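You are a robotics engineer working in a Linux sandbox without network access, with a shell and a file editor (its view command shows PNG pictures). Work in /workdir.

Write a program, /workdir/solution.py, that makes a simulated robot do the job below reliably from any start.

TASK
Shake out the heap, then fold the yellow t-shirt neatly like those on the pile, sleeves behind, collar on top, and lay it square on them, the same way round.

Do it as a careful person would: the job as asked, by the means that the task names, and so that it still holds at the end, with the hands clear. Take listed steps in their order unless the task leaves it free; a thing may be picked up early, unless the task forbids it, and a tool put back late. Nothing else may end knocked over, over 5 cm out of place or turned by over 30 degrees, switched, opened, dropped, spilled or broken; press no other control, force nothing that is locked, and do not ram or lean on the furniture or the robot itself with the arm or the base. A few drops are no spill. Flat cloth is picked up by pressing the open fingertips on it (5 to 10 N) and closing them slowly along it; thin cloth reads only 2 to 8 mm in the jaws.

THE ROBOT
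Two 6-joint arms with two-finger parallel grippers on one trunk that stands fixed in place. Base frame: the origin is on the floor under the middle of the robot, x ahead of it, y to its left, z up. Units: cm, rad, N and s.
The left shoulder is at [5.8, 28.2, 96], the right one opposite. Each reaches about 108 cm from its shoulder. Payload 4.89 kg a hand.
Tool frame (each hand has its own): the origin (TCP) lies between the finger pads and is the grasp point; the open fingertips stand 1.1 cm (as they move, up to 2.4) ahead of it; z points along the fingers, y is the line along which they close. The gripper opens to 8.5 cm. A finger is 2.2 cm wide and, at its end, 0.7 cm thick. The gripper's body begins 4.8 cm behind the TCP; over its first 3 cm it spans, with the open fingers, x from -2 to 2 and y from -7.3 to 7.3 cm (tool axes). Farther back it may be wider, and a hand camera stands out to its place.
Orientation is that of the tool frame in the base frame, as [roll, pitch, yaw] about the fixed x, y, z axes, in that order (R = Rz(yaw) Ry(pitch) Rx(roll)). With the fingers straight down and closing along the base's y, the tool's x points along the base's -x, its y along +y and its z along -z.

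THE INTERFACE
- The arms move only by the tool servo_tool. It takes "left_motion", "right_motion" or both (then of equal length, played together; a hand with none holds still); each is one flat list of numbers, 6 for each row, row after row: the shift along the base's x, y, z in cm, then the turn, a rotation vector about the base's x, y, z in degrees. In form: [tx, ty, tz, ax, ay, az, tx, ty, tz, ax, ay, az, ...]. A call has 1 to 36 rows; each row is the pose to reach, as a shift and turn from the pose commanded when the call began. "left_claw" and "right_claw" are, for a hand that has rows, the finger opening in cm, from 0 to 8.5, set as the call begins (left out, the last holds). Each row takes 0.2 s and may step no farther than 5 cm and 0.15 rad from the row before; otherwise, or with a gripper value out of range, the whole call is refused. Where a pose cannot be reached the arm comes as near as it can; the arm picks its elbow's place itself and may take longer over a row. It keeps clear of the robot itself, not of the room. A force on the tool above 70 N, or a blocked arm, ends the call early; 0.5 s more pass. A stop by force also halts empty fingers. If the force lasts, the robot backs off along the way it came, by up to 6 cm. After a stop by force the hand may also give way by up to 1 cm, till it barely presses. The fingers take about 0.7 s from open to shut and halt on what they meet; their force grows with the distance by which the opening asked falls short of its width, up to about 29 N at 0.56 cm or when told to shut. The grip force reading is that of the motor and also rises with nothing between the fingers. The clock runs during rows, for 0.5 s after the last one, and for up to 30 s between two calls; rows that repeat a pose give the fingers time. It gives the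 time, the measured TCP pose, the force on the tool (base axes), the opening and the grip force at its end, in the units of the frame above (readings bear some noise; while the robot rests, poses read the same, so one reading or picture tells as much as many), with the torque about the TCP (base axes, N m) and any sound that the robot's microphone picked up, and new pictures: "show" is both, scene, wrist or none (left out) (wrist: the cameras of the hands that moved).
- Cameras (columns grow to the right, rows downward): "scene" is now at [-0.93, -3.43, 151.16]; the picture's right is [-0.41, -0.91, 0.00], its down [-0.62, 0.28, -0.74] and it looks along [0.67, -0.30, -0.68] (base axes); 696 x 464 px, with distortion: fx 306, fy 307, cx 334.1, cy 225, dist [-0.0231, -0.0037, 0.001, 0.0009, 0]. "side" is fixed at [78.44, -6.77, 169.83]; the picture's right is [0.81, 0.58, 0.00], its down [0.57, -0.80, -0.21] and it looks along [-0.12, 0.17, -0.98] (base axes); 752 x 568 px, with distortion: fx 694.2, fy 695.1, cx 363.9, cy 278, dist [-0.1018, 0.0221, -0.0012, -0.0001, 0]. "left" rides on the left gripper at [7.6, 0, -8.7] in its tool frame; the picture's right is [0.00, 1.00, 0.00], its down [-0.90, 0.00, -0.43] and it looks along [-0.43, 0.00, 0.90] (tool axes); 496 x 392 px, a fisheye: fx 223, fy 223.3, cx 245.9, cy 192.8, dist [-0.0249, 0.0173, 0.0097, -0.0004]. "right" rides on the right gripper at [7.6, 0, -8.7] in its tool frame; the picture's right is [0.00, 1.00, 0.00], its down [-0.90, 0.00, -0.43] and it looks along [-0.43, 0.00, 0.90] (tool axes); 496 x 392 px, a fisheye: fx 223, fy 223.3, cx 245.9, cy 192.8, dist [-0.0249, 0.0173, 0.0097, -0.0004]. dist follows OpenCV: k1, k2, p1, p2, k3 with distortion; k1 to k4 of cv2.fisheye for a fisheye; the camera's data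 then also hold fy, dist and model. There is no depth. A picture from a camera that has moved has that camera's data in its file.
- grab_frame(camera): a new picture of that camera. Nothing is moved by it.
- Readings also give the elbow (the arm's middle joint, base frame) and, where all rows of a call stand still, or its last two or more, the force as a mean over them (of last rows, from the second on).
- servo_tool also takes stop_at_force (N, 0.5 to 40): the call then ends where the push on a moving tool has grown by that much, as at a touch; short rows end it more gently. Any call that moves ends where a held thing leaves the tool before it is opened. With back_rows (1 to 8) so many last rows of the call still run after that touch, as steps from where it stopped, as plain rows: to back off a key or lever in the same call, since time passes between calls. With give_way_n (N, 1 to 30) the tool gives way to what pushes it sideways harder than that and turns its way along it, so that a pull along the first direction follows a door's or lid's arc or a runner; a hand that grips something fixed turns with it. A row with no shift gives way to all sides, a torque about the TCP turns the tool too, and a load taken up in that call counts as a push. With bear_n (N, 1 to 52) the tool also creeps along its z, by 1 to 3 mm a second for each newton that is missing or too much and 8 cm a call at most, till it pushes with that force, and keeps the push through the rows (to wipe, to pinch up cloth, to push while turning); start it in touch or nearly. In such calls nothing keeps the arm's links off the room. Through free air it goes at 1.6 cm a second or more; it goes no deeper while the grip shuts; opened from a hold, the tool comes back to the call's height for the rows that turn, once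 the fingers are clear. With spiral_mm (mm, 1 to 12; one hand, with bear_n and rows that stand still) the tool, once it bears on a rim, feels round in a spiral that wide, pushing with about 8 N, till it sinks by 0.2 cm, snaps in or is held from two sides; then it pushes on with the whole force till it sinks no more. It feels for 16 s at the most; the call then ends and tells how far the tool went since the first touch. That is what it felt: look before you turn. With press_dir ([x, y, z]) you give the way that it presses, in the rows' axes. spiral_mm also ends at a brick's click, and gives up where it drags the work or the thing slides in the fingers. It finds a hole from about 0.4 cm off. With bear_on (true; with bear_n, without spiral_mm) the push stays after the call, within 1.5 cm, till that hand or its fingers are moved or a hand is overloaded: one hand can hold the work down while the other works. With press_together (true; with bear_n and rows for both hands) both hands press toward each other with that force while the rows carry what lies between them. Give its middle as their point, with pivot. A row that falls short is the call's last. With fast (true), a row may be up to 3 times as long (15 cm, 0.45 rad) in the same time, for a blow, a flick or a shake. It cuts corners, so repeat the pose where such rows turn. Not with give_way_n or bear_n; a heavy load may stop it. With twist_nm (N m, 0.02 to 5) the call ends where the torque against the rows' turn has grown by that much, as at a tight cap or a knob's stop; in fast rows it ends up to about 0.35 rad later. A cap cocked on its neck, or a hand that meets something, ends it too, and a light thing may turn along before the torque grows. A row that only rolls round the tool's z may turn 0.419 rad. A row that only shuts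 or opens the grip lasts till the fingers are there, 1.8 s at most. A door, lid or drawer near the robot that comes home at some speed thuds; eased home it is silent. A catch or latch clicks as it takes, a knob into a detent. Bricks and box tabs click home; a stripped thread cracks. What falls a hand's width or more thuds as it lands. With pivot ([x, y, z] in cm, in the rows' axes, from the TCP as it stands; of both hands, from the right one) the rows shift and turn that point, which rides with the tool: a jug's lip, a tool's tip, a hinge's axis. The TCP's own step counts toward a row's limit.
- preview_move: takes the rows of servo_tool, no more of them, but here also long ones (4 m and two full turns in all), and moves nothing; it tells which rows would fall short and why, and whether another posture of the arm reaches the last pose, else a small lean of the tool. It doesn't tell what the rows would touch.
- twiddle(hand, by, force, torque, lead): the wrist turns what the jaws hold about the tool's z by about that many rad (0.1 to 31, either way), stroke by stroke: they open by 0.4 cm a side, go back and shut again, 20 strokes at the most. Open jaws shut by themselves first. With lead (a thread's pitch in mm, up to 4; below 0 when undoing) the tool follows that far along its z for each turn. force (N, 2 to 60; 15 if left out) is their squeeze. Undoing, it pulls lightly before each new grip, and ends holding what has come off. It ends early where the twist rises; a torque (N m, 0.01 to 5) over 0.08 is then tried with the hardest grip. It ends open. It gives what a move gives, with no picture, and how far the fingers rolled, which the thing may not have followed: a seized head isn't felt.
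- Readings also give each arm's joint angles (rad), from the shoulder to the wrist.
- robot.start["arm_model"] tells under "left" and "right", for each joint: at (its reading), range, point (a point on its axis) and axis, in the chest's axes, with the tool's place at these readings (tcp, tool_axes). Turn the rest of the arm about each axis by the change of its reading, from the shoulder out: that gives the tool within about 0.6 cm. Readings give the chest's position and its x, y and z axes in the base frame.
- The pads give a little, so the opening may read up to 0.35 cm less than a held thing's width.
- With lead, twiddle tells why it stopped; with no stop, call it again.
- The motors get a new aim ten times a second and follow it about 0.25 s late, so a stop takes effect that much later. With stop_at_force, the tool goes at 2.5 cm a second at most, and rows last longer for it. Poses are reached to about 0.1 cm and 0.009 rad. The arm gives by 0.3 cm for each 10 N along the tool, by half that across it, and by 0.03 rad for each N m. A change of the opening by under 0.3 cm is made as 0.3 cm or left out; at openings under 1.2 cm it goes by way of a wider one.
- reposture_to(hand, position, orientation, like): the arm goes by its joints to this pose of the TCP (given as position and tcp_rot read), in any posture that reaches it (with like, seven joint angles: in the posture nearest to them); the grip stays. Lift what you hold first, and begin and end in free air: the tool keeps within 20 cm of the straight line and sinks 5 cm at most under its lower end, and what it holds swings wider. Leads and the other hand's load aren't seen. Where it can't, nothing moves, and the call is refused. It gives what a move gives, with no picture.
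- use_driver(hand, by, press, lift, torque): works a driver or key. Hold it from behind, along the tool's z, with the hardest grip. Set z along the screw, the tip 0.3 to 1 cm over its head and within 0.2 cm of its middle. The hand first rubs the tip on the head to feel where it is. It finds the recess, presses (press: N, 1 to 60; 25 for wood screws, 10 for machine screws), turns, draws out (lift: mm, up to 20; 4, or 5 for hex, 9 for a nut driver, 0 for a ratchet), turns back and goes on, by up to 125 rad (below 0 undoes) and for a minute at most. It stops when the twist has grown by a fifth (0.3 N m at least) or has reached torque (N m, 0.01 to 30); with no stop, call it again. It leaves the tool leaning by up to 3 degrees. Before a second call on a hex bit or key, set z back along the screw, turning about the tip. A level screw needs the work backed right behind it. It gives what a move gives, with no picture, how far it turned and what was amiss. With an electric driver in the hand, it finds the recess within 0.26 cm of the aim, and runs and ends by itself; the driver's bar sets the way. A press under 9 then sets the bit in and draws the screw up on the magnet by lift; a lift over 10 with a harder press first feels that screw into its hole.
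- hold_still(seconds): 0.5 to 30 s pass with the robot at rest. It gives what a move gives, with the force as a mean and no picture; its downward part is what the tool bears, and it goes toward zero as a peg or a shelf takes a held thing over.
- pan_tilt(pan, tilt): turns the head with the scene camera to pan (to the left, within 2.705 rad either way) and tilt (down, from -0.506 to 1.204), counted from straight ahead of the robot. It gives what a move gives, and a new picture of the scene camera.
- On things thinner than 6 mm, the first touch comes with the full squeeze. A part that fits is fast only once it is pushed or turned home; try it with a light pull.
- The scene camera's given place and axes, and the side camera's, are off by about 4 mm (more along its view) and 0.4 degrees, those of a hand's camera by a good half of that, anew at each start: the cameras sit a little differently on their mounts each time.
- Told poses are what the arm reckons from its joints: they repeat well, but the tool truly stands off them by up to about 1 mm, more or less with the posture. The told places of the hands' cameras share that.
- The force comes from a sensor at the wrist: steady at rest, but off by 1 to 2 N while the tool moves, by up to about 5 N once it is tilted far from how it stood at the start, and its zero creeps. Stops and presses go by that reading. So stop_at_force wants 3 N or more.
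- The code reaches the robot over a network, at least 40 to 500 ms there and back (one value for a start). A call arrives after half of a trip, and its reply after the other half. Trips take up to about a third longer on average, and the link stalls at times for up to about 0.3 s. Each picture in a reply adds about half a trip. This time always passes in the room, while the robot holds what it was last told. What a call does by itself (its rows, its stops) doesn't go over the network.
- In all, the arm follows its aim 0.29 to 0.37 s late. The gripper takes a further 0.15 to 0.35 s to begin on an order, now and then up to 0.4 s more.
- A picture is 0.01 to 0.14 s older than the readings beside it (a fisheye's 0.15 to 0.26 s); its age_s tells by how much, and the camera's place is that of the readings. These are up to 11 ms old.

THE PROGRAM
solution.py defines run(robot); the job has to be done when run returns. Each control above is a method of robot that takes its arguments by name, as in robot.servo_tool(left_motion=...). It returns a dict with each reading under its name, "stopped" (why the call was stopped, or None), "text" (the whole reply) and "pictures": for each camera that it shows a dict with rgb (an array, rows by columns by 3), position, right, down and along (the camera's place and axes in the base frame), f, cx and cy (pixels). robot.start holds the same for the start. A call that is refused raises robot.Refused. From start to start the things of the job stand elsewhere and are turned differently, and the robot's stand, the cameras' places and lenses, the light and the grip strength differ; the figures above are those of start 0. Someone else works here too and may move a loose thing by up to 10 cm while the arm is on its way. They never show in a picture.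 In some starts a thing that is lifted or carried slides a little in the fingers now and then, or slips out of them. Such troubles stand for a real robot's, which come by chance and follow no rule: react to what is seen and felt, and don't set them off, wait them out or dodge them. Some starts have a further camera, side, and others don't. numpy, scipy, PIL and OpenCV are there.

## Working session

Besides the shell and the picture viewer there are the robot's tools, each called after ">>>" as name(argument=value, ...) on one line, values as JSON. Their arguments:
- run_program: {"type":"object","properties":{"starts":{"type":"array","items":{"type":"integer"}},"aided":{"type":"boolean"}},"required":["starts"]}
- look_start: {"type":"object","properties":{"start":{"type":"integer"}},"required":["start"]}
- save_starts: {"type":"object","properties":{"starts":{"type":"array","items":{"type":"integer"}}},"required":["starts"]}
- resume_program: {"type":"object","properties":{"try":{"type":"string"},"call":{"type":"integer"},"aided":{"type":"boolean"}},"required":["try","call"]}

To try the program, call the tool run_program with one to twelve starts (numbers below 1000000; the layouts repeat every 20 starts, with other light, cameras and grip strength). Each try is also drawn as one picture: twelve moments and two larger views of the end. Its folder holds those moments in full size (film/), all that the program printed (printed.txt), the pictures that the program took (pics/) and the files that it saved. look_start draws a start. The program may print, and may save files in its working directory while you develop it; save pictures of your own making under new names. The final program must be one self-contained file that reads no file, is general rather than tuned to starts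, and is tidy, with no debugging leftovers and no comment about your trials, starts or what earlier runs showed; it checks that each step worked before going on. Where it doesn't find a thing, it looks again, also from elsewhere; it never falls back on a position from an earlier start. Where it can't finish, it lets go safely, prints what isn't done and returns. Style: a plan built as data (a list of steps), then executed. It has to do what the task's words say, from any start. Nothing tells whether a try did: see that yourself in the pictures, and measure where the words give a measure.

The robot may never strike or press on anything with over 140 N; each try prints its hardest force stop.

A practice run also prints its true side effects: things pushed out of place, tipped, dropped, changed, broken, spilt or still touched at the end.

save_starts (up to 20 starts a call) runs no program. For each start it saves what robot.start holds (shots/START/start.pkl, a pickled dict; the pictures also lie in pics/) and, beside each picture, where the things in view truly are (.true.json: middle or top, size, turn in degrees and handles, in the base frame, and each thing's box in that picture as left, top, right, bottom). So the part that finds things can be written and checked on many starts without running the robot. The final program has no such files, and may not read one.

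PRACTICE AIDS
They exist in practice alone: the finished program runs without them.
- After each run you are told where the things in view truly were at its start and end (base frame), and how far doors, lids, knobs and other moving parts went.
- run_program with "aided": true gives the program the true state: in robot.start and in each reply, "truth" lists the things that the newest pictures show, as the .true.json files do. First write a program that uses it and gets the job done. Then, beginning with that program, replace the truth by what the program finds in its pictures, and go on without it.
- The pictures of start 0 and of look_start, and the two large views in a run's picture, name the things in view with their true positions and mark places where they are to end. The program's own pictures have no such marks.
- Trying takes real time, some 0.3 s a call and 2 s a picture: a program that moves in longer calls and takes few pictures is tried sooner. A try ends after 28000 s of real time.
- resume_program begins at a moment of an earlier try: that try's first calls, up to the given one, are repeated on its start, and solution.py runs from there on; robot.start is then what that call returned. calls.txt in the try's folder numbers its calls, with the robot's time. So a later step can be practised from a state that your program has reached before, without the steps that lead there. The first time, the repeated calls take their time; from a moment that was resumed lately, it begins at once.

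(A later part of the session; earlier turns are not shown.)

```bash
cd /workdir; cat src/f_act.py
```

```text
# ---------------------------------------------------------------- handling cloth

PRESS = 7.0      # N on the open fingertips
HOLDING = 0.12   # the least opening with cloth in the fingers
STACK = 0.52     # the least opening with all layers of a folded strip in them
TIPS = 2.8       # how high the TCP is when the fingertips touch


@dataclass
class Move:
    """Pinching the cloth, lifting it and laying it down so that it takes the shape of a model."""
    points: np.ndarray        # where to pinch
    closings: list            # the headings along which the fingers close
    marks: np.ndarray         # the same points in the model
    outline: np.ndarray       # the model's outline
    course: list              # the hands' way down: how far back over the cloth, and how high
    carry: float = 0.0        # the height at which it hangs free; none if part of it stays on the table
    sequel: object = None     # how awkward the next move is, given a map from the model to the table
    target: Frame = None      # where the model is to lie, if that is not left free
    level: float = 0.0        # how high above the table the cloth lies
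    opening: float = 4.0
    stacked: bool = False     # whether the layers under the top one must be in the fingers too
    slide: tuple = (0.0, 0.0)  # shift of the hands while they close
    stretch: float = 0.0      # how much wider than the marks the hands go: till taut, if the cloth hangs free
    shake: bool = False
    pace: float = 3.3         # cm a row while laying
    cost: float = 0.0


@dataclass
class Way:
    """How a move is made: the pinches, and where the hands end, with the cloth to one side of their line."""
    pinches: dict
    centre: np.ndarray
    angle: float
    side: float
    span: float
    place: Frame


class Hands:
    """Plans and makes moves."""

    def __init__(self, body, eyes):
        self.body, self.eyes, self.room = body, eyes, body.room
        self.touches = []

    def strain(self, hand, points, height, most_lean):
        """The cost of taking a hand to points: a little for leaning, much for being out of reach."""
        reach = [self.body.arms[hand].reach(points, self.room.height + TIPS + height, lean) for lean in (0, most_lean)]
        wall = points[..., 0] - self.room.back + 5.5
        return 8 / (height + 10) * (1 - reach[0]).clip(0) + 10 * (np.maximum(1 - reach[1], wall)).clip(0)

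    def crossing(self, left, right):
        """The cost of one hand standing in the way of the other arm."""
        cost = 0.0
        for arm, own, other in zip(self.body.arms.values(), (left, right), (right, left)):
            off = 90 + wrap(arm.side * (bearing(other - own) - arm.azimuth(own)) + 90)
            cost = cost + 0.04 * (60 - off).clip(0) + 0.6 * (22 - off).clip(0)
        return cost

    def effort(self, left, right, either_way=False):
        """How awkward it is to pinch at two points."""
        cost = self.strain("left", left, 0, 42) + self.strain("right", right, 0, 42) + self.crossing(left, right)
        return np.minimum(cost, self.effort(right, left)) if either_way else cost

    def places(self, move, marks):
        """Where the hands can end a move: cost, their centre, and the heading from the right to the left one."""
        room, middle = self.room, np.mean(list(marks.values()), 0)
        along = bearing(marks["left"] - marks["right"]) if len(marks) == 2 else 0.0
        if move.target is not None:
            return [(0.0, move.target.out(middle), 90 + wrap(move.target.yaw + along - 180))]
        centres = lattice(np.arange(room.front + 2, room.back - 5, 2.0), np.arange(room.right + 2, room.left, 2.0))
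        centres = centres[np.min([self.strain(hand, centres, 0, 60) for hand in marks], 0) < 40]
        grid = Grid([room.back - 40, room.right + 70], 130, 1)
        things, edges = room.off_things(grid.points), room.inside(grid.points)
        rim, side = spaced(move.outline, 3.5), self.side(move, marks)
        outline = np.vstack([rim, (rim[::4] + rim.mean(0)) / 2])
        found = []
        for angle in np.arange(-22.5, 203, 7.5) if len(marks) == 2 else np.arange(-180, 180, 10.0):
            turn = Frame([0, 0], angle - along + 90)
            ends = {hand: centres + turn.out(mark - middle) for hand, mark in marks.items()}
            back, height = move.course[0]
            cost = sum(self.strain(hand, end, 2, 60) + self.strain(hand, end + back * side * across(heading(angle)),
                                                                    height, 80) for hand, end in ends.items())
            cost += 0.5 * self.crossing(ends["left"], ends["right"]) if len(marks) == 2 else 0.0
            best = np.argsort(cost)[:700]
            cost, spots = cost[best], centres[best]
            cells = grid.cells(spots[:, None] + turn.out(outline - middle)).round().astype(int).clip(0, grid.size - 1)
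            gap, over = things[cells[..., 0], cells[..., 1]].min(1), (2 - edges[cells[..., 0], cells[..., 1]]).clip(0)
            cost += np.interp(gap, [-20, 0.5, 3.5, 8], [200, 12, 1.5, 0]) + 8 * over.mean(1) + 0.8 * over.max(1)
            if move.sequel:
                cost += move.sequel(lambda point: spots + turn.out(point - middle))
            found += [(cost[k], spots[k], angle) for k in np.argsort(cost)[[0, 6]]]
        return sorted(found, key=lambda place: place[0])[:8]

    @staticmethod
    def side(move, marks):
        """To which side of the hands' line the cloth trails."""
        line = marks["left"] - marks["right"] if len(marks) == 2 else heading(0.0)
        return np.sign(across(line) @ (np.mean(move.outline, 0) - np.mean(list(marks.values()), 0)))

    def pinches(self, points, yaws, level):
        """Poses whose fingertips touch points, and what they cost in lean and twist."""
        body, height = self.body, self.room.height + level + TIPS + 0.1
        poses = body.stances({hand: [*point, height] for hand, point in points.items()}, yaws, 1.2, level=True)
        for pose in poses.values():
            pose[:2] -= 1.6 * np.sin(np.radians(length(pose[4:]))) * unit(pose[4:])
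        cost = sum(0.12 * abs(pose[3] - yaws[hand]) + 0.06 * length(pose[4:]) for hand, pose in poses.items())
        return poses, cost + 20 * max(-body.course_margin([body.above(poses, 9), poses]), 0)

    def grasps(self, move):
        """Which hand can take which point and how it is turned: marks, poses and cost."""
        count = len(move.points)
        for hands in itertools.permutations(HANDS, count):
            points = dict(zip(hands, move.points))
            if sum(self.strain(hand, point, 0, 48) for hand, point in points.items()) > 60:
                continue
            azimuths = {hand: self.body.arms[hand].azimuth(point) for hand, point in points.items()}
            choices = []
            for flips in itertools.product((90, -90), repeat=count):
                yaws = {hand: azimuths[hand] + wrap(closing + flip - azimuths[hand])
                        for hand, closing, flip in zip(hands, move.closings, flips)}
                poses, cost = self.pinches(points, yaws, move.level)
                if cost < 40:
                    choices.append((poses, cost))
            if choices:
                yield dict(zip(hands, np.asarray(move.marks, float))), choices

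    @staticmethod
    def line(poses):
        """The centre of the hands and the heading from the right one to the left."""
        places = [pose[:2] for pose in poses.values()]
        if len(poses) == 1:
            return places[0], next(iter(poses.values()))[3]
        return np.mean(places, 0), 90 + wrap(bearing(poses["left"][:2] - poses["right"][:2]) - 90)

    def holding(self, way, centre, angle, height, span):
        """The poses of the hands that hold the cloth, each turned with their line as far as it can."""
        turn = angle - self.line(way.pinches)[1]
        points = {hand: [*(centre + self.body.arms[hand].side * span / 2 * heading(angle)),
                         self.room.height + TIPS + height] for hand in way.pinches}
        yaws = {hand: pose[3] + turn for hand, pose in way.pinches.items()}
        return self.body.stances(points, yaws, 0.4 if height > 15 else 0.9)

    def lifting(self, move, way):
        """Key poses from the pinch to where the cloth hangs free, over the place that it is to take."""
        if not move.carry:
            return []
        centre, angle = self.line(way.pinches)
        span = 2 * length(next(iter(way.pinches.values()))[:2] - centre)
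        back = move.course[0][0] * (0.6 if move.shake or move.stretch else 1.0)
        shift = way.centre + back * way.side * across(heading(way.angle)) - centre
        first = next((share for share in (0.0, 0.25, 0.5) if all(self.body.arms[hand].reach(
            pose[:2] + share * shift, pose[2] + move.carry, 50) > 0 for hand, pose in way.pinches.items())), 0.7)
        stages = [(0.1 * first, 0.0, move.level + 7.0), (first, 0.0, 0.9 * move.carry)]
        stages += [(first + (1 - first) * share, share, move.carry)
                   for share in np.linspace(0, 1, int(abs(way.angle - angle) / 25) + 2)[1:]]
        return [self.holding(way, centre + moved * shift, angle + turned * (way.angle - angle), height, span)
                for moved, turned, height in stages]

    def laying(self, move, way):
        trail = way.side * across(heading(way.angle))
        return [self.holding(way, way.centre + back * trail, way.angle, height, way.span) for back, height in move.course]

    def plan(self, moves):
        """The easiest of some moves and the way to make it, or None if the arms can make none."""
        options = []
        for move in moves:
            for marks, choices in self.grasps(move):
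                pair = len(marks) == 2
                middle, side = np.mean(list(marks.values()), 0), self.side(move, marks)
                line = marks["left"] - marks["right"] if pair else np.zeros(2)
                for (cost, centre, angle), (poses, strain) in itertools.product(self.places(move, marks), choices):
                    turn = angle - self.line(poses)[1]
                    for hand, pose in poses.items():
                        arm = self.body.arms[hand]
                        roll = max(abs(pose[3] - arm.azimuth(pose)), abs(pose[3] + turn - arm.azimuth(centre)))
                        strain += 0.01 * roll + 0.15 * max(roll - 130, 0)
                    place = Frame([0, 0], angle - bearing(line) + 90)
                    way = Way(poses, centre, angle, side, length(line), Frame(centre - place.out(middle), place.yaw))
                    options.append((move.cost + cost + strain + 0.015 * abs(turn), move, way))
        best = None
        for cost, move, way in sorted(options, key=lambda option: option[0])[:14]:
            if best is not None and cost > best[0] - 1:
                break
            keys = [way.pinches, *self.lifting(move, way), *self.laying(move, way)]
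            margin = self.body.course_margin([*keys, self.body.above(keys[-1], 9.0)])
            cost += 25 * max(-margin, 0)
            if margin > -1.2 and (best is None or cost < best[0]):
                best = cost, move, way
        return best and best[1:]

    def pinch(self, move, poses, force):
        """From just above, presses the open fingertips on the cloth and closes them along it."""
        body, room = self.body, self.room
        bias = np.mean([body.state[hand + "_ft_force"][2] for hand in poses])
        press = dict(bear_n=float(np.clip(force + bias, 3, 12)), press_dir=[0, 0, -1])
        known = self.touches and not move.level
        body.go([body.above(poses, 0.0 if known else 1.4)], step=3.2)
        body.nudge(poses, rows=2 if known else 8, **press)
        body.nudge(poses, move.slide if any(move.slide) else 0.3 * heading(move.closings[0]), rows=6, claw=0.0, **press)
        pressing = [hand for hand in poses if body.state[hand + "_ft_force"][2] - bias > 3]
        self.touches += [body.pose(hand)[2] - TIPS for hand in pressing]
        if self.touches:
            room.pile_top += min(self.touches) - room.height
            room.height = min(self.touches)

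    def bite_deeper(self, move, poses):
        """Lifted a little, the pinched cloth draws the layers under it into a ridge; the fingers take that anew."""
        body = self.body
        for bite, rise in enumerate((3.0, 1.7)):
            body.go([body.above(poses, rise)], step=1.5)
            if bite and min(body.width(hand) for hand in poses) > STACK:
                return
            body.nudge(poses, claw=move.opening - 0.5)
            self.pinch(move, poses, PRESS - 2)

    def held(self):
        return [hand for hand in HANDS if HOLDING < self.body.width(hand) < 2.0]

    def check_grip(self, hands):
        if set(hands) - set(self.held()):
            raise Setback("the cloth is not in the fingers")

    def pull_taut(self, most):
        """Moves the hands apart till the cloth between them is taut; gives the distance to keep."""
        body = self.body
        poses = body.poses()
        line = poses["left"][:2] - poses["right"][:2]
        shift = max(most - length(line), 1.0) / 2 * np.array([*unit(line), 0, 0, 0, 0])
        keys = {hand: [body.arms[hand].least_lean(pose + body.arms[hand].side * shift)] for hand, pose in poses.items()}
        body.play(body.route(keys, step=max(length(shift) / 35, 0.45)), stop_at_force=3.5)
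        return length(body.pose("left")[:2] - body.pose("right")[:2]) - 1.0

    def shake(self, hands):
        poses = self.body.poses(hands)
        centre, angle = self.line(poses)
        way = across(heading(angle)) if len(poses) == 2 else unit(centre)
        swing = np.array([*(-6.0 * np.sign(way @ centre) * way), -3.5, 0, 0, 0])
        beats = np.array([1, 2, 1, 0, 1, 2, 1, 0, 1, 0, 0])[:, None]
        for size in (1.0, 0.5):
            rows = {hand: pose + size * beats * swing for hand, pose in poses.items()}
            if self.body.margin(rows) > -0.5:
                self.body.play(rows, fast=True)
                return

    def let_go(self, hands, opening):
        if hands:
            self.body.nudge(hands, claw=opening)
            with suppress(Setback):
                self.body.go([self.body.above(self.body.poses(hands), 9.0)])

    def lay(self, move, way):
        keys = self.laying(move, way)
        if move.carry:
            self.body.go(keys[:1], step=1.3 * move.pace, rest=2)
            self.check_grip(way.pinches)
        self.body.go(keys[bool(move.carry):], step=move.pace)
        self.let_go(way.pinches, move.opening)

    def make(self, shirt, move, way):
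        """Makes a move, checking on the way that the cloth is where it was seen and is in the fingers."""
        body, hands = self.body, list(way.pinches)
        body.transit(body.above(way.pinches, 9.0), claw=move.opening, rest=1, show="wrist")
        if shirt and not all(self.eyes.still_there(shirt, hand, pose[:2]) for hand, pose in way.pinches.items()):
            raise Setback("the shirt has been moved")
        self.pinch(move, way.pinches, PRESS)
        if move.stacked:
            self.bite_deeper(move, way.pinches)
        self.check_grip(hands)
        if move.carry:
            body.go(self.lifting(move, way), step=1.35 * move.pace)
            self.check_grip(hands)
        if move.stretch:
            way.span = self.pull_taut(way.span + move.stretch) if move.carry else way.span + move.stretch
        if move.shake:
            self.shake(hands)
            self.check_grip(hands)
        self.lay(move, way)
```

```bash
cd /workdir; cat src/g_job.py
```

```text
# ---------------------------------------------------------------- the job

FOLD = np.array([10.4, 9.5])   # how far from the middle the strip's edges are to lie, at the hem and at the collar
ROLL = 0.4                     # how far beyond the pinched line a fold comes to lie
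HAND_GAP = 12.6                # between the hands that lift the strip
CONE = np.array([(0, -2), (9, 20), (8, 44), (-9, 44), (-10, 20)])
MOST_MOVES = 40


def trailing(run, drop):
    """The course that lays out cloth which hangs down by `drop` over a distance `run`."""
    return [(run, drop + 1), (run - 3, run - 1), (5, 5.2), (0, 1.2)]


def folding_effort(hands, place):
    """How awkward tucking the sides and lifting the strip are, with the shirt at a place."""
    tucks = [hands.effort(place(np.array([side * 9, 43])), place(np.array([side * 10, 2])), True) for side in SIDES]
    return tucks, hands.effort(place(np.array([-8, 23])), place(np.array([8, 23])))


def draping(hands, point, closing, **details):
    """One hand lifts the shirt, shakes it and drapes it at full length."""
    def sequel(place):
        return hands.effort(place(np.array([0, 41])), place(np.zeros(2)))

    return Move(np.array([point]), [closing], np.zeros((1, 2)), CONE, trailing(48, 50), 56.0, sequel,
                shake=True, pace=3.5, **details)


def take_back(job):
    """A shirt that has come to lie badly on the pile is taken off it, each time by another spot."""
    room = job.room
    spot = np.roll([(6, 5), (0, -6), (-6, 5)], job.tried[0], 0)[0]
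    return [draping(job.hands, room.board.out(spot), room.board.yaw + turn, level=room.pile_top - room.height + 0.8)
            for turn in (0, 90)]


def shake_out(job, shirt):
    """One hand takes an end that sticks out of the heap."""
    tips = shirt.tips() + [(corner, -20.0) for corner in shirt.corners()]
    ranked = sorted(tips, key=lambda tip: 0.5 * tip[0][0] - min(tip[1], 2.5))
    ranked = [tip for tip, _ in ranked if job.room.off_pile(tip) > 2.5]
    first = job.missed % max(len(ranked), 1)
    return [draping(job.hands, tip + 1.7 * unit(shirt.centre - tip), bearing(shirt.centre - tip) + 90, cost=40.0 * rank)
            for rank, tip in enumerate((ranked[first:] + ranked[:first])[:3])]


def spread(job, shirt):
    """Both hands take the ends of the draped shirt, or two corners of a half open one."""
    first, second, third = shirt.corners()
    if length(first - second) < 33:
        return []

    def sequel(place):
        return 0.7 * job.hands.effort(place(np.array([-16, 1])), place(np.array([16, 1])))

    def holding(ends, marks, outline, run, drop, stretch, cost):
        points, inwards = zip(*(shirt.inset(end, 1.8) for end in ends))
        return Move(np.array(points), np.add(inwards, 90), np.array(marks), outline, trailing(run, drop), drop + 8,
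                    sequel, stretch=stretch, shake=True, cost=cost)

    if shirt.area < 800 and job.tried[1] == job.missed:
        ends = sorted([first, second], key=lambda end: -(end - shirt.centre) @ across(shirt.centre))
        outline = mirrored([(17.6, 0), (17.6, 28), (27, 31), (27, 36)])
        return [holding(ends, [(-25, 34), (25, 34)], outline, run, 34, 5, 34 - run) for run in (34, 29)]
    outline = mirrored([(20, -2), (22, 36)])
    return [holding(ends[::order], [(-17, 34), (17, 34)], outline, 36, 42, 18, 0)
            for ends in ([first, third], [second, third]) if length(ends[0] - ends[1]) > 15 for order in (1, -1)]


def lay_flat(job, shirt):
    """Both hands take the corners of the hem, shake the shirt and lay it face up."""
    if shirt.skirt is None:
        return []
    across_it, up = shirt.skirt.into(shirt.outline).T
    face = -1 if shirt.print is None and up.max() > 41 else 1
    points = np.array([shirt.inset(shirt.outline[np.argmax(side * across_it - 1.1 * up)], 2.4)[0] for side in SIDES])
    marks = np.array([(face * side * 15.8, 1.7) for side in SIDES])
    outline = mirrored([(17.6, 0), (17.6, 26), (20, 34), (14, 44), (6, 48)])

    def sequel(place):
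        tucks, lift = folding_effort(job.hands, place)
        return 1.5 * np.minimum(*tucks) + 0.2 * lift

    return [Move(points, [bearing(points[0] - points[1]) + 90] * 2, marks, outline, trailing(run, 45), 52, sequel,
                 stretch=7, shake=True, cost=45 - run) for run in (45, 39)]


def tucked(shirt, side):
    """Whether a side of a flat shirt is folded under along a straight line at the right place."""
    line, bulge = shirt.edge(side)
    return bulge < 1.3 and (abs(line - FOLD) < [3.3, 2.1]).all()


def fold_line(shirt, side, edge):
    """Where to pinch, near hem and shoulder, for a side's edge to lie at distances from the middle."""
    spots = []
    for end, level in enumerate((2.4, shirt.size - 4.6)):
        present = side * shirt.extent(shirt.front, level, 0)[int(side > 0)][0]
        aside = side * min(edge[end] - ROLL, present - 1.0)
        spots.append((aside, shirt.extent(shirt.front, aside, 1)[end][0] + (2.2, -2.4)[end]))
    spots = np.array(spots)
    return spots if spots[0, 1] < 6.5 and spots[1, 1] > shirt.size - 8 and min(side * spots[:, 0]) > 6.5 else None


def tuck_first_side(job, shirt):
    """Lifted along the fold and laid down again, the shirt drags that side and its sleeve under itself."""
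    if shirt.front is None or (shirt.skirt_miss > 0.7 and min(shirt.edge(side)[1] for side in SIDES) > 1.3):
        return []
    moves = []
    for side in SIDES:
        marks = fold_line(shirt, side, FOLD)
        if marks is None:
            continue

        def sequel(place, side=side):
            tucks, lift = folding_effort(job.hands, place)
            return tucks[SIDES.index(-side)] + 1.3 * lift

        outline = np.array([(11, 0), (10, 46), (6, 48), (-6, 48), (-22, 39), (-22, 29), (-17.6, 27), (-17.6, 0)])
        course = [(29, 35), (24, 22), (14, 9), (10, 4.5), (5, 3.2), (0, 1.0)]
        moves.append(Move(shirt.front.out(marks), [shirt.front.yaw + 90] * 2, marks, outline * [side, 1], course, 42.0,
                          sequel, opening=4.8, stretch=5.5, pace=2.6, cost=8.0 * (shirt.edge(side)[1] < 1.3)))
    return moves


def tuck_second_side(job, shirt):
    """The other fold is lifted just enough for its side to swing under."""
    moves = []
    for side in SIDES if shirt.front else ():
        edge = FOLD - [0.8, 0.3] * (shirt.edge(-side)[0] - FOLD)
        line, bulge = shirt.edge(side)
        spots = fold_line(shirt, side, edge)
        if tucked(shirt, -side) and (line - edge).max() + bulge > 2.0 and spots is not None:
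            outline = mirrored([(FOLD[0], 0), (FOLD[1], SHIRT_LENGTH)])
            course = [(4.0, 6), (14.8, 15.0), (12.0, 8.7), (9.0, 4.5), (4.3, 3.2), (0, 1.0)]
            moves.append(Move(shirt.front.out(spots), [shirt.front.yaw + 90] * 2, spots - [1.1 * side, 0], outline,
                              course, target=shirt.front, opening=3.8, slide=tuple(-1.7 * side * shirt.front.axes[0]),
                              stretch=2.0, pace=2.2))
    return moves


def fold_onto_pile(job, shirt):
    """Lifted by its middle, the strip folds in half; it is trailed onto the pile with the chest up."""
    if not (shirt.front and all(tucked(shirt, side) for side in SIDES)):
        return []
    left, right = (shirt.edge(side)[0] for side in (-1, 1))
    if abs(left + right - 2 * FOLD).max() > 2.6 or abs(left - right)[1] > 3.0:
        return []
    top = job.model = job.eyes.view_pile(-0.6)
    middle = (top.low + top.high) / 2
    turned = top.mark is not None and top.mark[1] > middle[1]
    pile = Frame(job.room.board.out(middle), job.room.board.yaw + 180 * turned)
    hem, collar = shirt.front.out(np.column_stack([(right - left) / 2, [0, shirt.size]]))
    strip = Frame(hem + (shirt.size / 2 - 0.8) * unit(collar - hem), bearing(collar - hem))
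    marks = np.array([(-HAND_GAP / 2, 0), (HAND_GAP / 2, 0)])
    rise = job.room.pile_top - job.room.height
    course = [(back, height + rise) for back, height in ((25, 24), (22.5, 19.5), (13, 12), (4.5, 4.8), (0, 1.9))]
    return [Move(strip.out(marks), [strip.yaw] * 2, marks, box([20, 24]) + [0, 9], course, 25 + rise,
                 target=Frame(pile.out([0, -8.8]), pile.yaw), opening=5.0, stacked=True, pace=2.3)]


@dataclass
class Step:
    name: str
    moves: object   # the moves that would do this step; none if the shirt is not ready for it
    tries: int      # how often it is tried before the job goes back to an earlier step


PLAN = [
    Step("shake out the heap", shake_out, MOST_MOVES),
    Step("spread the shirt", spread, 5),
    Step("lay it flat, face up", lay_flat, 3),
    Step("fold one side and its sleeve behind", tuck_first_side, 3),
    Step("fold the other side behind", tuck_second_side, 2),
    Step("fold it in half onto the pile", fold_onto_pile, 3),
]


class Job:
    """Works through the plan: after each move a look at the shirt tells which step it is ready for."""

    def __init__(self, robot):
        self.body = Body(robot)
        self.eyes = Eyes(self.body)
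        self.room = self.hands = self.model = None
        self.tried = [0] * len(PLAN)
        self.reached = self.missed = 0
        self.shaken = False

    def begin(self):
        """Finds the table, the pile and the heap."""
        sights = self.eyes.find_room()
        self.room, self.hands = self.body.room, Hands(self.body, self.eyes)
        found = [(sight.grid, self.eyes.cloth_in(sight)) for sight in sights]
        middles = [grid.points[mask].mean(0) for grid, mask in found if mask is not None]
        return (np.median(middles, 0) if middles else self.room.board.origin + [30, 0]) + box([32, 32])

    def choose(self, shirt):
        """The latest step of the plan that the shirt is ready for and that the arms can do."""
        for number, step in reversed(list(enumerate(PLAN if shirt and self.shaken else PLAN[:1]))):
            if self.tried[number] < step.tries:
                choice = self.hands.plan(step.moves(self, shirt) if shirt else take_back(self))
                if choice:
                    return number, *choice
        raise Setback("the shirt is out of reach")

    def recover(self):
        """After a setback the hands let go; cloth that still hangs from one is draped on the table first."""
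        body, hands, outline = self.body, self.hands, None
        hanging = [hand for hand in hands.held() if body.pose(hand)[2] > self.room.height + 12][:1]
        hands.let_go([hand for hand in HANDS if hand not in hanging and body.width(hand) < 6.0], 4.0)
        for hand in hanging:
            pose = body.pose(hand)
            move = draping(hands, pose[:2], pose[3] + 90)
            _, centre, angle = hands.places(move, {hand: move.marks[0]})[0]
            way = Way({hand: pose}, centre, angle, 1.0, 0.0, Frame(centre, angle + 90))
            outline = way.place.out(move.outline)
            try:
                body.transit(hands.lifting(move, way)[-1])
                hands.lay(move, way)
            except Setback:
                hands.let_go([hand], 4.0)
        return outline

    def lies_well(self):
        """Whether the shirt lies square within the pile's edges, with its print where theirs is."""
        model, top = self.model, self.eyes.view_pile(1.2)
        beyond = np.array([model.low - top.low, top.high - model.high])
        if top.mark is None or (model.mark is not None and length(top.mark - model.mark) > 4.0):
            return False
        return beyond.max() < 2.5 and beyond.sum(0).max() < 3.2 and top.fill > 0.85

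    def work(self):
        outline = self.begin()
        for _ in range(MOST_MOVES):
            try:
                shirt = self.eyes.find_shirt(outline)
                outline = spaced(shirt.outline, 6.0) if shirt else outline
                self.reached, move, way = self.choose(shirt)
                self.tried[self.reached:] = [self.tried[self.reached] + 1] + [0] * (len(PLAN) - self.reached - 1)
                self.hands.make(shirt, move, way)
                self.shaken, self.missed, outline = True, 0, way.place.out(move.outline)
                if self.reached == len(PLAN) - 1 and self.lies_well():
                    return True
            except Setback as setback:
                print(f"{PLAN[self.reached].name}: {setback}")
                self.missed += 1
                draped = self.recover()
                outline = outline if draped is None else draped
                if self.missed > 5:
                    break
        return False


def run(robot):
    job = Job(robot)
    try:
        if job.work():
            return
    except Setback as setback:
        print(setback)
    print("Not done:", "; ".join(step.name for step in PLAN[job.reached:]))
```

```bash
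cd /workdir; cat devx.py; echo -------; cat devrun.py; echo ------; cat devres.py; echo -----; cat exp.py; echo ----; cat solution.py; echo ----; cat tmp/hem.py; echo ----; cat tmp/dry.py; cat tmp/dryall.sh; echo ---; cat tmp/pick.py; cat tmp/rows.py; ls runs | tail -15
```

```text
import time,os,json,pickle,sys,traceback
src=''.join(open('/workdir/src/'+f).read() for f in sorted(os.listdir('/workdir/src')) if f.endswith('.py'))
if os.path.basename(os.getcwd())[:1].isdigit(): open('core.py','w').write(src)
exec(compile(src,'core.py','exec'))
LAY=json.load(open('/workdir/layouts.json'))
def log(*a):
    with open('log.txt','a') as f: print(*a,file=f)
def start_no(): return int(''.join(c for c in os.getcwd().split('start')[-1].split('_')[0] if c.isdigit()))
def yl(r):
    _,y,z=Rotation.from_euler('xyz',r).as_matrix().T; t=np.degrees(np.arccos(np.clip(-z[2],-1,1)))*unit(z[:2]); y=Rotation.from_rotvec([*across(t),0],degrees=True).apply(y)
    return int(wrap(bearing(y)-90)),int(t[0]),int(t[1])
class Spy:
    def __init__(s,robot):
        s._r=robot; s.start=robot.start if 'arm_model' in robot.start else {**robot.start,'arm_model':pickle.load(open(f'/workdir/shots/{start_no()%20}/start.pkl','rb'))['arm_model']}; s.Refused=robot.Refused; s.n=0; s.t0=time.time(); s.truth=robot.start.get('truth'); s.q=robot.start; s.c=time.process_time()
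    def shirt(s):
        x=[t for t in s.truth or [] if t['name']=='yellow t-shirt']; return x[0] if x else None
    def __getattr__(s,name):
        def f(**kw):
            cpu=time.process_time()-s.c; r=getattr(s._r,name)(**kw); s.n+=1
            if 'left_position' in r: s.q=r
            if r.get('truth'): s.truth=r['truth']
            q=s.q; T=s.shirt()
            o={k:(round(v,1) if isinstance(v,float) else v) for k,v in kw.items() if 'motion' not in k and k not in('press_dir','right_claw')}
            log(f"#{s.n} {name[:5]} {max([len(v)//6 for k,v in kw.items() if 'motion' in k]+[0])} {o} c{cpu:.1f} w{time.time()-s.t0:.0f} t{q['t']} {(r['stopped'] or '')[:70]}",*[f"|{h[0]} {np.round(q[h+'_position'],1).tolist()} {yl(q[h+'_tcp_rot'])} F{q[h+'_ft_force']} w{q[h+'_width']}" for h in HANDS if h+'_motion' in kw],
                *[l for l in r['text'].split('\n') if ':' not in l[:22] and not l.startswith(('left joints','right joints')) or 'short' in l][:2])
            if T and r.get('truth') and 'show' in kw: log('      own',T['own_corners'],'neck',T['neck'],'open',T['lies_open'],'top',T['top_z'])
            s.c=time.process_time()
            return r
        return f
def true_room(k):
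    l=LAY[str(k%20)]; return Room(74.0,l['xb']-80,l['xb'],l['ye'],l['ye']+110,Frame([l['px'],l['py']],l['yaw']),np.array([24.,29]),79.0,np.zeros((0,2)))
-------
CAP=330
REDO=False
class Stop(Exception): pass
def run(robot):
    spy=Spy(robot); k=start_no(); cnt=[0]
    def save(kind,sight):
        cnt[0]+=1; n='%02d_%s'%(cnt[0],kind); im=sight.image.clip(0,255).astype(np.uint8)[...,::-1].copy(); im[~sight.seen]//=2
        pickle.dump(dict(picture=sight.picture,truth=spy.truth,corner=sight.grid.corner,size=sight.grid.size,scale=sight.grid.scale,height=sight.height,room=vars(job.room)|{'board':vars(job.room.board)},call=spy.n),open(n+'.pkl','wb'))
        cv2.putText(im,'%d %s #%d'%(k,n,spy.n),(3,14),0,.45,(255,255,255),1)
        return n,im
    def px(g,P): return tuple(int(v) for v in g.cells(np.asarray(P,float))[::-1])
    _choose=Job.choose
    def choose(self,shirt):
        if shirt:
            n,im=save('look',shirt.sight); g=shirt.grid
            log(f'LOOK {n} area {shirt.area:.0f} print {shirt.print} yaw {shirt.print_yaw} size {shirt.size:.1f} skirt {shirt.skirt_miss:.2f}',*([[np.round(x,1).tolist() for x in shirt.edge(s)] for s in SIDES] if shirt.front else []))
            if shirt.front: cv2.line(im,px(g,shirt.front.out([0,0])),px(g,shirt.front.out([0,shirt.size])),(0,160,0),1,cv2.LINE_AA)
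            cv2.imwrite(n+'.png',im)
        else: log('LOOK none')
        if spy.q['t']>CAP: raise Stop()
        r=_choose(self,shirt); number,move,way=r
        log('STEP','ABCDEF'[number],'pts',move.points.round(1).tolist(),'marks',np.round(move.marks,1).tolist(),'pinch',{h:p.round().tolist() for h,p in way.pinches.items()},'centre',way.centre.round(),'angle',round(way.angle),'side',way.side,'span',round(way.span,1))
        if shirt:
            for p in move.points: cv2.circle(im,px(g,p),3,(255,0,0),1,cv2.LINE_AA)
            cv2.putText(im,'ABCDEF'[number],(3,34),0,.7,(255,255,255),2); cv2.imwrite(n+'.png',im)
        return r
    Job.choose=choose
    _pic=Eyes.picture; last=[None]
    def pic(self,hand): last[0]=_pic(self,hand); return last[0]
    Eyes.picture=pic
    _vp=Eyes.view_pile
    def vp(self,rise):
        r=_vp(self,rise); room=self.body.room
        s=Sight(Grid(room.board.origin,24,8),last[0],room.pile_top+rise); n,im=save('pile',s)
        for t,c in ((r,(0,0,255)),(job.model,(0,160,0))):
            if t: cv2.polylines(im,[np.array([px(s.grid,p) for p in room.board.out((t.low+t.high)/2+box(t.high-t.low))])],True,c,1,cv2.LINE_AA)
        cv2.imwrite(n+'.png',im)
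        log('PILE',rise,'low',r.low.round(1),'high',r.high.round(1),'fill',round(r.fill,2),'mark',r.mark if r.mark is None else r.mark.round(1),'board',room.board.origin.round(1),round(room.board.yaw,1),room.board_size.round(1),'top',round(room.pile_top,1),round(room.height,1)); return r
    Eyes.view_pile=vp
    _lw=Job.lies_well
    def lw(self):
        r=_lw(self); log('LIES',r)
        if not r and not REDO: raise Stop()
        return r
    Job.lies_well=lw
    _rec=Job.recover
    def rec(self):
        log('RECOVER',sys.exc_info()[1]); return _rec(self)
    Job.recover=rec
    job=Job(spy)
    try:
        r=job.work(); log('RESULT',r); print('RESULT',r)
    except Stop: log('CAPPED'); print('CAPPED')
    except Exception as e:
        log(traceback.format_exc()); print('ERR',repr(e))
    log('END t',spy.q['t'],[t for t in spy.truth or [] if 'shirt' in t['name']])
------
def restore(robot,pk):
    spy=Spy(robot); d=pickle.load(open(pk,'rb')); job=Job(spy); r=dict(d['room']); r['board']=Frame(r['board']['origin'],r['board']['yaw']); r['pile_top']=r['height']+4.9
    job.room=job.body.room=Room(**r); job.hands=Hands(job.body,job.eyes); job.hands.touches=[job.room.height]
    half=d['size']/d['scale']/2; sight=Sight(Grid(d['corner']-half,half,d['scale']),d['picture'],d['height'])
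    return spy,job,Shirt(sight,job.eyes.cloth_in(sight))
N=[0]
def snap(spy,cam='scene'):
    r=spy._r.grab_frame(camera=cam); N[0]+=1; cv2.imwrite('s%02d.png'%N[0],r['pictures'][cam]['rgb'][...,::-1])
def top(job,centre,height,name,half=24,dist=24):
    pic=job.eyes.look(np.asarray(centre)+box([half*1.4,half*1.4]),height,dist); s=Sight(Grid(centre,half,8),pic,height)
    im=s.image.clip(0,255).astype(np.uint8)[...,::-1].copy(); cv2.imwrite(name+'.png',im); pickle.dump(pic,open(name+'.pkl','wb'))
    pcs=s.grid.pieces(s.yellow,100); m=min(pcs,key=lambda p:length(s.grid.points[p].mean(0)-centre)); f,sz=rectangle(s.grid.points[m],0)
    log('TOP',name,f.origin.round(1),round(f.yaw,1),sz.round(1),'fill',round(s.grid.area(ndimage.binary_fill_holes(m))/sz.prod(),2))
def get_strip(shirt):
    left, right = (shirt.edge(side)[0] for side in (-1, 1))
    hem, collar = shirt.front.out(np.column_stack([(right - left) / 2, [0, shirt.size]]))
    return Frame(hem + (shirt.size / 2 - 0.9) * unit(collar - hem), bearing(collar - hem))
def edge_poses(job,shirt,strip,level,insets,turns):
    low, high = (np.median(ends) for ends in shirt.extent(strip, level+np.array([-1, 0, 1]), 0))
    P=strip.out([(low+insets[0],level),(high-insets[1],level)]); o=np.argsort(-P[:,0])
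    return job.hands.pinches({'left':P[o[0]],'right':P[o[1]]},{'left':wrap(strip.yaw+turns[0]+90,180),'right':wrap(strip.yaw+turns[1]+90,180)})[0]
def variant_no():
    import fcntl
    with open('/workdir/tmp/counter','r+') as f:
        fcntl.flock(f,fcntl.LOCK_EX); v=int(f.read() or 0); f.seek(0); f.write(str(v+1)); f.truncate()
    log('VARIANT',v,time.strftime('%T')); return v
def strip_way(job,shirt,inset,level=0.0,back=-11.4):
    room=job.room; strip=get_strip(shirt); rise=room.pile_top-room.height
    low, high = (np.median(ends) for ends in shirt.extent(strip, level+np.array([-1, 0, 1]), 0))
    spots = np.array([(low + inset, level), (high - inset, level)])
    course = [(b, h + rise) for b, h in ((27, 26), (24, 21.6), (14, 13), (5, 5), (0, 1.9))]
    m=Move(strip.out(spots), [strip.yaw] * 2, spots - spots.mean(0), box([20, 24]) + [0, 11], course,26 + rise, target=Frame(room.board.out([0,back]), room.board.yaw), opening=5.0, pace=2.3)
    r=job.hands.plan([m]); log('way',{h:p.round(1).tolist() for h,p in r[1].pinches.items()},r[1].centre,r[1].angle,r[1].span)
    return r
-----
def run(robot):
  try:
    v=variant_no()
    spy,job,shirt=restore(robot,'/workdir/runs/009_start284/06_look.pkl'); H=job.hands; b=job.body; strip=get_strip(shirt); room=job.room
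    spy.pan_tilt(pan=0.0,tilt=0.85)
    inset,lift,op2=[(3.2,3.0,4.5),(2.2,4.0,5.0)][v%2]
    move,way=strip_way(job,shirt,inset); poses=way.pinches
    pr=dict(bear_n=8.0,press_dir=[0,0,-1]); sl=0.3*heading(strip.yaw)
    b.transit(b.above(poses,9),claw=5.0)
    b.go([poses],step=3.2); b.nudge(poses,rows=2,**pr); b.nudge(poses,sl,rows=6,claw=0.0,**pr)
    b.go([{h:p+[0,0,lift,0,0,0] for h,p in poses.items()}],step=1.5); snap(spy)
    b.nudge(poses,claw=op2,show='wrist'); snap(spy)
    pr['bear_n']=5.0
    b.go([{h:p+[0,0,0.3,0,0,0] for h,p in poses.items()}],step=1.5); b.nudge(poses,rows=2,**pr); b.nudge(poses,sl,rows=6,claw=0.0,**pr)
    ks=H.lifting(move,way)
    b.go(ks[:1],step=2); b.go(ks[1:],step=3); snap(spy)
    H.lay(move,way); top(job,room.board.origin,room.pile_top+1.5,'top1'); snap(spy)
  except Exception as e: log(traceback.format_exc()); print('ERR',e)
----
exec(open('/workdir/devx.py').read())
exec(open('/workdir/devrun.py').read())
----
import os,sys,glob
os.chdir('/workdir/tmp'); exec(open('/workdir/devx.py').read())
def load(f):
    d=pickle.load(open(f,'rb')); r=dict(d['room']); r['board']=Frame(r['board']['origin'],r['board']['yaw']); room=Room(**r)
    half=d['size']/d['scale']/2; sight=Sight(Grid(d['corner']-half,half,d['scale']),d['picture'],d['height'])
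    class B: pass
    e=Eyes.__new__(Eyes); e.body=B(); e.body.room=room
    return d,room,Shirt(sight,e.cloth_in(sight))
if __name__=='__main__':
  for dr in sorted(glob.glob('/workdir/runs/'+sys.argv[1])):
    L=open(dr+'/log.txt').read().split('\n'); steps={}
    for i,l in enumerate(L):
        if l.startswith('LOOK '): steps[l.split()[1]]=next((x[5] for x in L[i:i+12] if x.startswith('STEP')),'-')
    for f in sorted(glob.glob(dr+'/*_look.pkl')):
        d,room,s=load(f); T=[t for t in d['truth'] or [] if t['name']=='yellow t-shirt']
        n=os.path.basename(f)[:-4]
        if s.area<850 and not s.front: continue
        o=''
        if T and s.front: C=np.array(T[0]['own_corners']); o=np.column_stack([s.front.into(C[:,:2]),C[:,2]-74]).round(1).tolist()
        print(dr.split('start')[1],n[:2],steps.get(n),'A%.0f'%s.area,'sk%.2f'%s.skirt_miss,'pr' if s.print_yaw is not None else '', *(['size %.1f'%s.size,*['%s b%.1f'%(l.round(1),b) for l,b in map(s.edge,SIDES)]] if s.front else []),o)
----
import os,glob,sys
os.chdir('/workdir/tmp'); exec(open('/workdir/devx.py').read())
sys.path.insert(0,'/workdir'); from fake import Fake
class FS:
    def __init__(s,place,poly,prt):
        s.grid=g=Grid(place.out(np.mean(poly,0)),48,4)
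        def fill(P):
            m=np.zeros((g.size,g.size),np.uint8); cv2.fillPoly(m,[(g.cells(place.out(P))[:,::-1]*8).astype(np.int32)],1,shift=3); return m>0
        s.mask=fill(poly); s.seen=np.ones_like(s.mask); el=lambda v,a,b: fill(np.array([0,v])+heading(np.arange(0,360,20))*[a,b])&prt
        r,d=el(29.3,2.8,1.5),el(22,5.3,2); s.yellow=s.mask&~r&~d; s.red=r*0.6; s.blue=s.yellow*-0.8; s.light=d*-0.9
def half(f): return np.array([(0,0),(f[0],0),(f[1],45.7),*PATTERN[6:]])
def draw(im,P,c,closed=True): cv2.polylines(im,[((np.array([125,100])-P)[:,::-1]*2.2*8).astype(np.int32)],closed,c,1,cv2.LINE_AA,3)
ims=[]
_tr=Body.transit
def tr(self,goals,**o):
    try: return _tr(self,goals,**o)
    except Setback as e:
        pickle.dump((k,self.poses(),goals),open('tf_%d_%d.pkl'%(k,it),'wb')); print('TF',{h:p.round().tolist() for h,p in self.poses().items()},{h:p.round().tolist() for h,p in goals.items()}); raise
Body.transit=tr
for k in eval(sys.argv[1]):
    f=Fake(k); job=Job(f); b=job.body; room=b.room=job.room=true_room(k); room.left=room.right+145; H=job.hands=Hands(b,job.eyes)
    job.eyes.still_there=lambda *a:True; job.eyes.view_pile=lambda r:Top(np.array([-10,-11.5]),np.array([10.5,10.5]),.9,None); room.height=73.6; room.pile_top=78.6
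    T=[t for t in f.start['truth'] if t['name']=='yellow t-shirt'][0]; c=np.array(T['centre'][:2]); tip=np.array(T['own_corners'][2][:2])
    poly=heading(np.arange(-80,261,20))*9; poly=np.vstack([poly,[(-1.4,-11.5),(1.4,-11.5)]]); fs=FS(Frame(c,bearing(c-tip)),poly,False)
    im=np.full((250,340,3),255,np.uint8); draw(im,room.board.out(box(room.board_size)),(0,0,0)); draw(im,np.array([(room.front,room.right),(room.back,room.right),(room.back,room.left),(room.front,room.left)]),(0,0,0))
    out=[]
    for it in range(7):
        sh=Shirt(fs,fs.mask); t=time.process_time()
        try: job.eyes.look(spaced(sh.outline,6.0),74,26)
        except Setback as e: out.append('LOOKFAIL '+str({h:p.round() for h,p in b.poses().items()}))
        try: n,move,way=job.choose(sh)
        except Setback as e: out.append('FAIL '+str(e)); break
        t=time.process_time()-t; job.tried[n]+=1; job.shaken=True
        keys=[way.pinches,*H.lifting(move,way),*H.laying(move,way)]
        pin=' '.join('%d/%d'%(abs(wrap(p[3]+90-move.closings[0 if len(way.pinches)==1 else int(np.argmin(length(move.points-p[:2])))],180)),length(p[4:])) for p in way.pinches.values())
        out.append(f"{'ABCDEF'[n]}{'h' if n==2 and abs(move.marks[0,1]-move.marks[1,1])<5 else ''} {H.line(way.pinches)[1]:.0f}>{way.angle:.0f}{'+' if way.side>0 else '-'} [{pin}] L{max(length(p[4:]) for q in keys for p in q.values()):.0f}/{max(length(p[4:]) for p in keys[-1].values()):.0f} m{b.course_margin(keys):.1f} {t:.1f}s")
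        try: H.make(sh,move,way)
        except Setback as e: out.append('SETBACK '+str(e))
        H.touches=[73.6]; room.height=73.6; room.pile_top=78.6
        if n==5: break
        s=np.sign(move.marks[0,0]); Fh=FOLD
        poly=[np.array([(0,-2),(8,18),(9,43),(1,41),(-7,22)]),mirrored([(17.6,0),(17.6,28),(27,33),(25,35)]),mirrored(PATTERN),np.vstack([half(Fh)*[s,1],PATTERN[::-1]*[-s,1]]),mirrored(half(Fh))][n]
        fs=FS(way.place,poly,n>=2); draw(im,way.place.out(poly),[(200,200,200),(255,150,0),(0,170,0),(0,0,255),(255,0,255)][n])
    print(k,int(f.s['t']),' | '.join(out),flush=True); cv2.putText(im,str(k),(3,14),0,.5,(0,0,255),1); ims.append(im)
while len(ims)%5: ims.append(ims[0]*0)
cv2.imwrite('dry%s.png'%sys.argv[1][6:8].strip(',)'),np.vstack([np.hstack(ims[i:i+5]) for i in range(0,len(ims),5)]))
cd /workdir; (python3 tmp/dry.py 'range(0,10)' > tmp/d0.txt 2>&1 &  python3 tmp/dry.py 'range(10,20)' > tmp/d1.txt 2>&1; wait); cat tmp/d0.txt tmp/d1.txt | sed -E 's/ [0-9.]+s( |$)/ /g'; python3 -c "
import cv2,numpy as np
cv2.imwrite('/workdir/tmp/dry.png',np.vstack([cv2.imread('/workdir/tmp/dry0.png'),cv2.imread('/workdir/tmp/dry10.png')]))"
---
# python3 tmp/pick.py out W cols run_start:nn ...
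import sys,glob,cv2,numpy as np
out,W,n=sys.argv[1],int(sys.argv[2]),int(sys.argv[3]); ims=[]
for a in sys.argv[4:]:
    r,ns=a.split(':'); pre,k=r.split('_')
    for q in ns.split(','):
        f=glob.glob(f'/workdir/runs/{pre}_start{k}/{int(q):02d}_*.png')[0]; im=cv2.imread(f)
        if 'look' in f: t=im[:40,:150].copy(); im=im[52:-52,52:-52].copy(); im[:18,:150]=t[:18]; im[18:40,:24]=t[18:40,:24]
        ims.append(cv2.resize(im,(W,W),interpolation=cv2.INTER_CUBIC))
while len(ims)%n: ims.append(ims[0]*0)
cv2.imwrite(out,np.vstack([np.hstack(ims[i:i+n]) for i in range(0,len(ims),n)]))
# python3 tmp/rows.py out.png run_prefix start... : one row of look pictures per start
import sys,glob,cv2,numpy as np
out,pre=sys.argv[1:3]; W=int(sys.argv[3]); rows=[]
for k in sys.argv[4:]:
    fs=sorted(glob.glob(f'/workdir/runs/{pre}_start{k}/[0-9][0-9]_*.png')); ims=[]
    for f in fs:
        im=cv2.imread(f)
        if 'look' in f:
            t=im[:40,:150].copy(); im=im[52:-52,52:-52].copy(); im[:18,:150]=t[:18]; im[18:40,:24]=t[18:40,:24]
        ims.append(cv2.resize(im,(W,W),interpolation=cv2.INTER_AREA))
    rows.append(ims)
n=max(map(len,rows)); n=min(n,1800//W)
R=[]
for r in rows:
    for i in range(0,len(r),n): q=r[i:i+n]; R.append(np.hstack(q+[np.zeros((W,W,3),np.uint8)]*(n-len(q))))
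cv2.imwrite(out,np.vstack(R))
012_start284
013_start284
014_start284
015_start400
015_start405
015_start414
015_start421
015_start426
015_start436
015_start442
015_start449
015_start458
015_start463
015_start473
015_start479
```

```bash
cd /workdir; for s in 400 405 414 421 426 436 442 449 458 463 473 479; do echo "=== $s"; grep -E "LOOK|STEP|PILE|LIES|RECOVER|: " runs/015_start$s/printed.txt | cut -c1-220 | head -40; done
```

```text
=== 400
spread the shirt: the cloth is not in the fingers
=== 405
=== 414
=== 421
=== 426
=== 436
=== 442
=== 449
spread the shirt: a move fell short
spread the shirt: a move fell short
=== 458
=== 463
=== 473
=== 479
```

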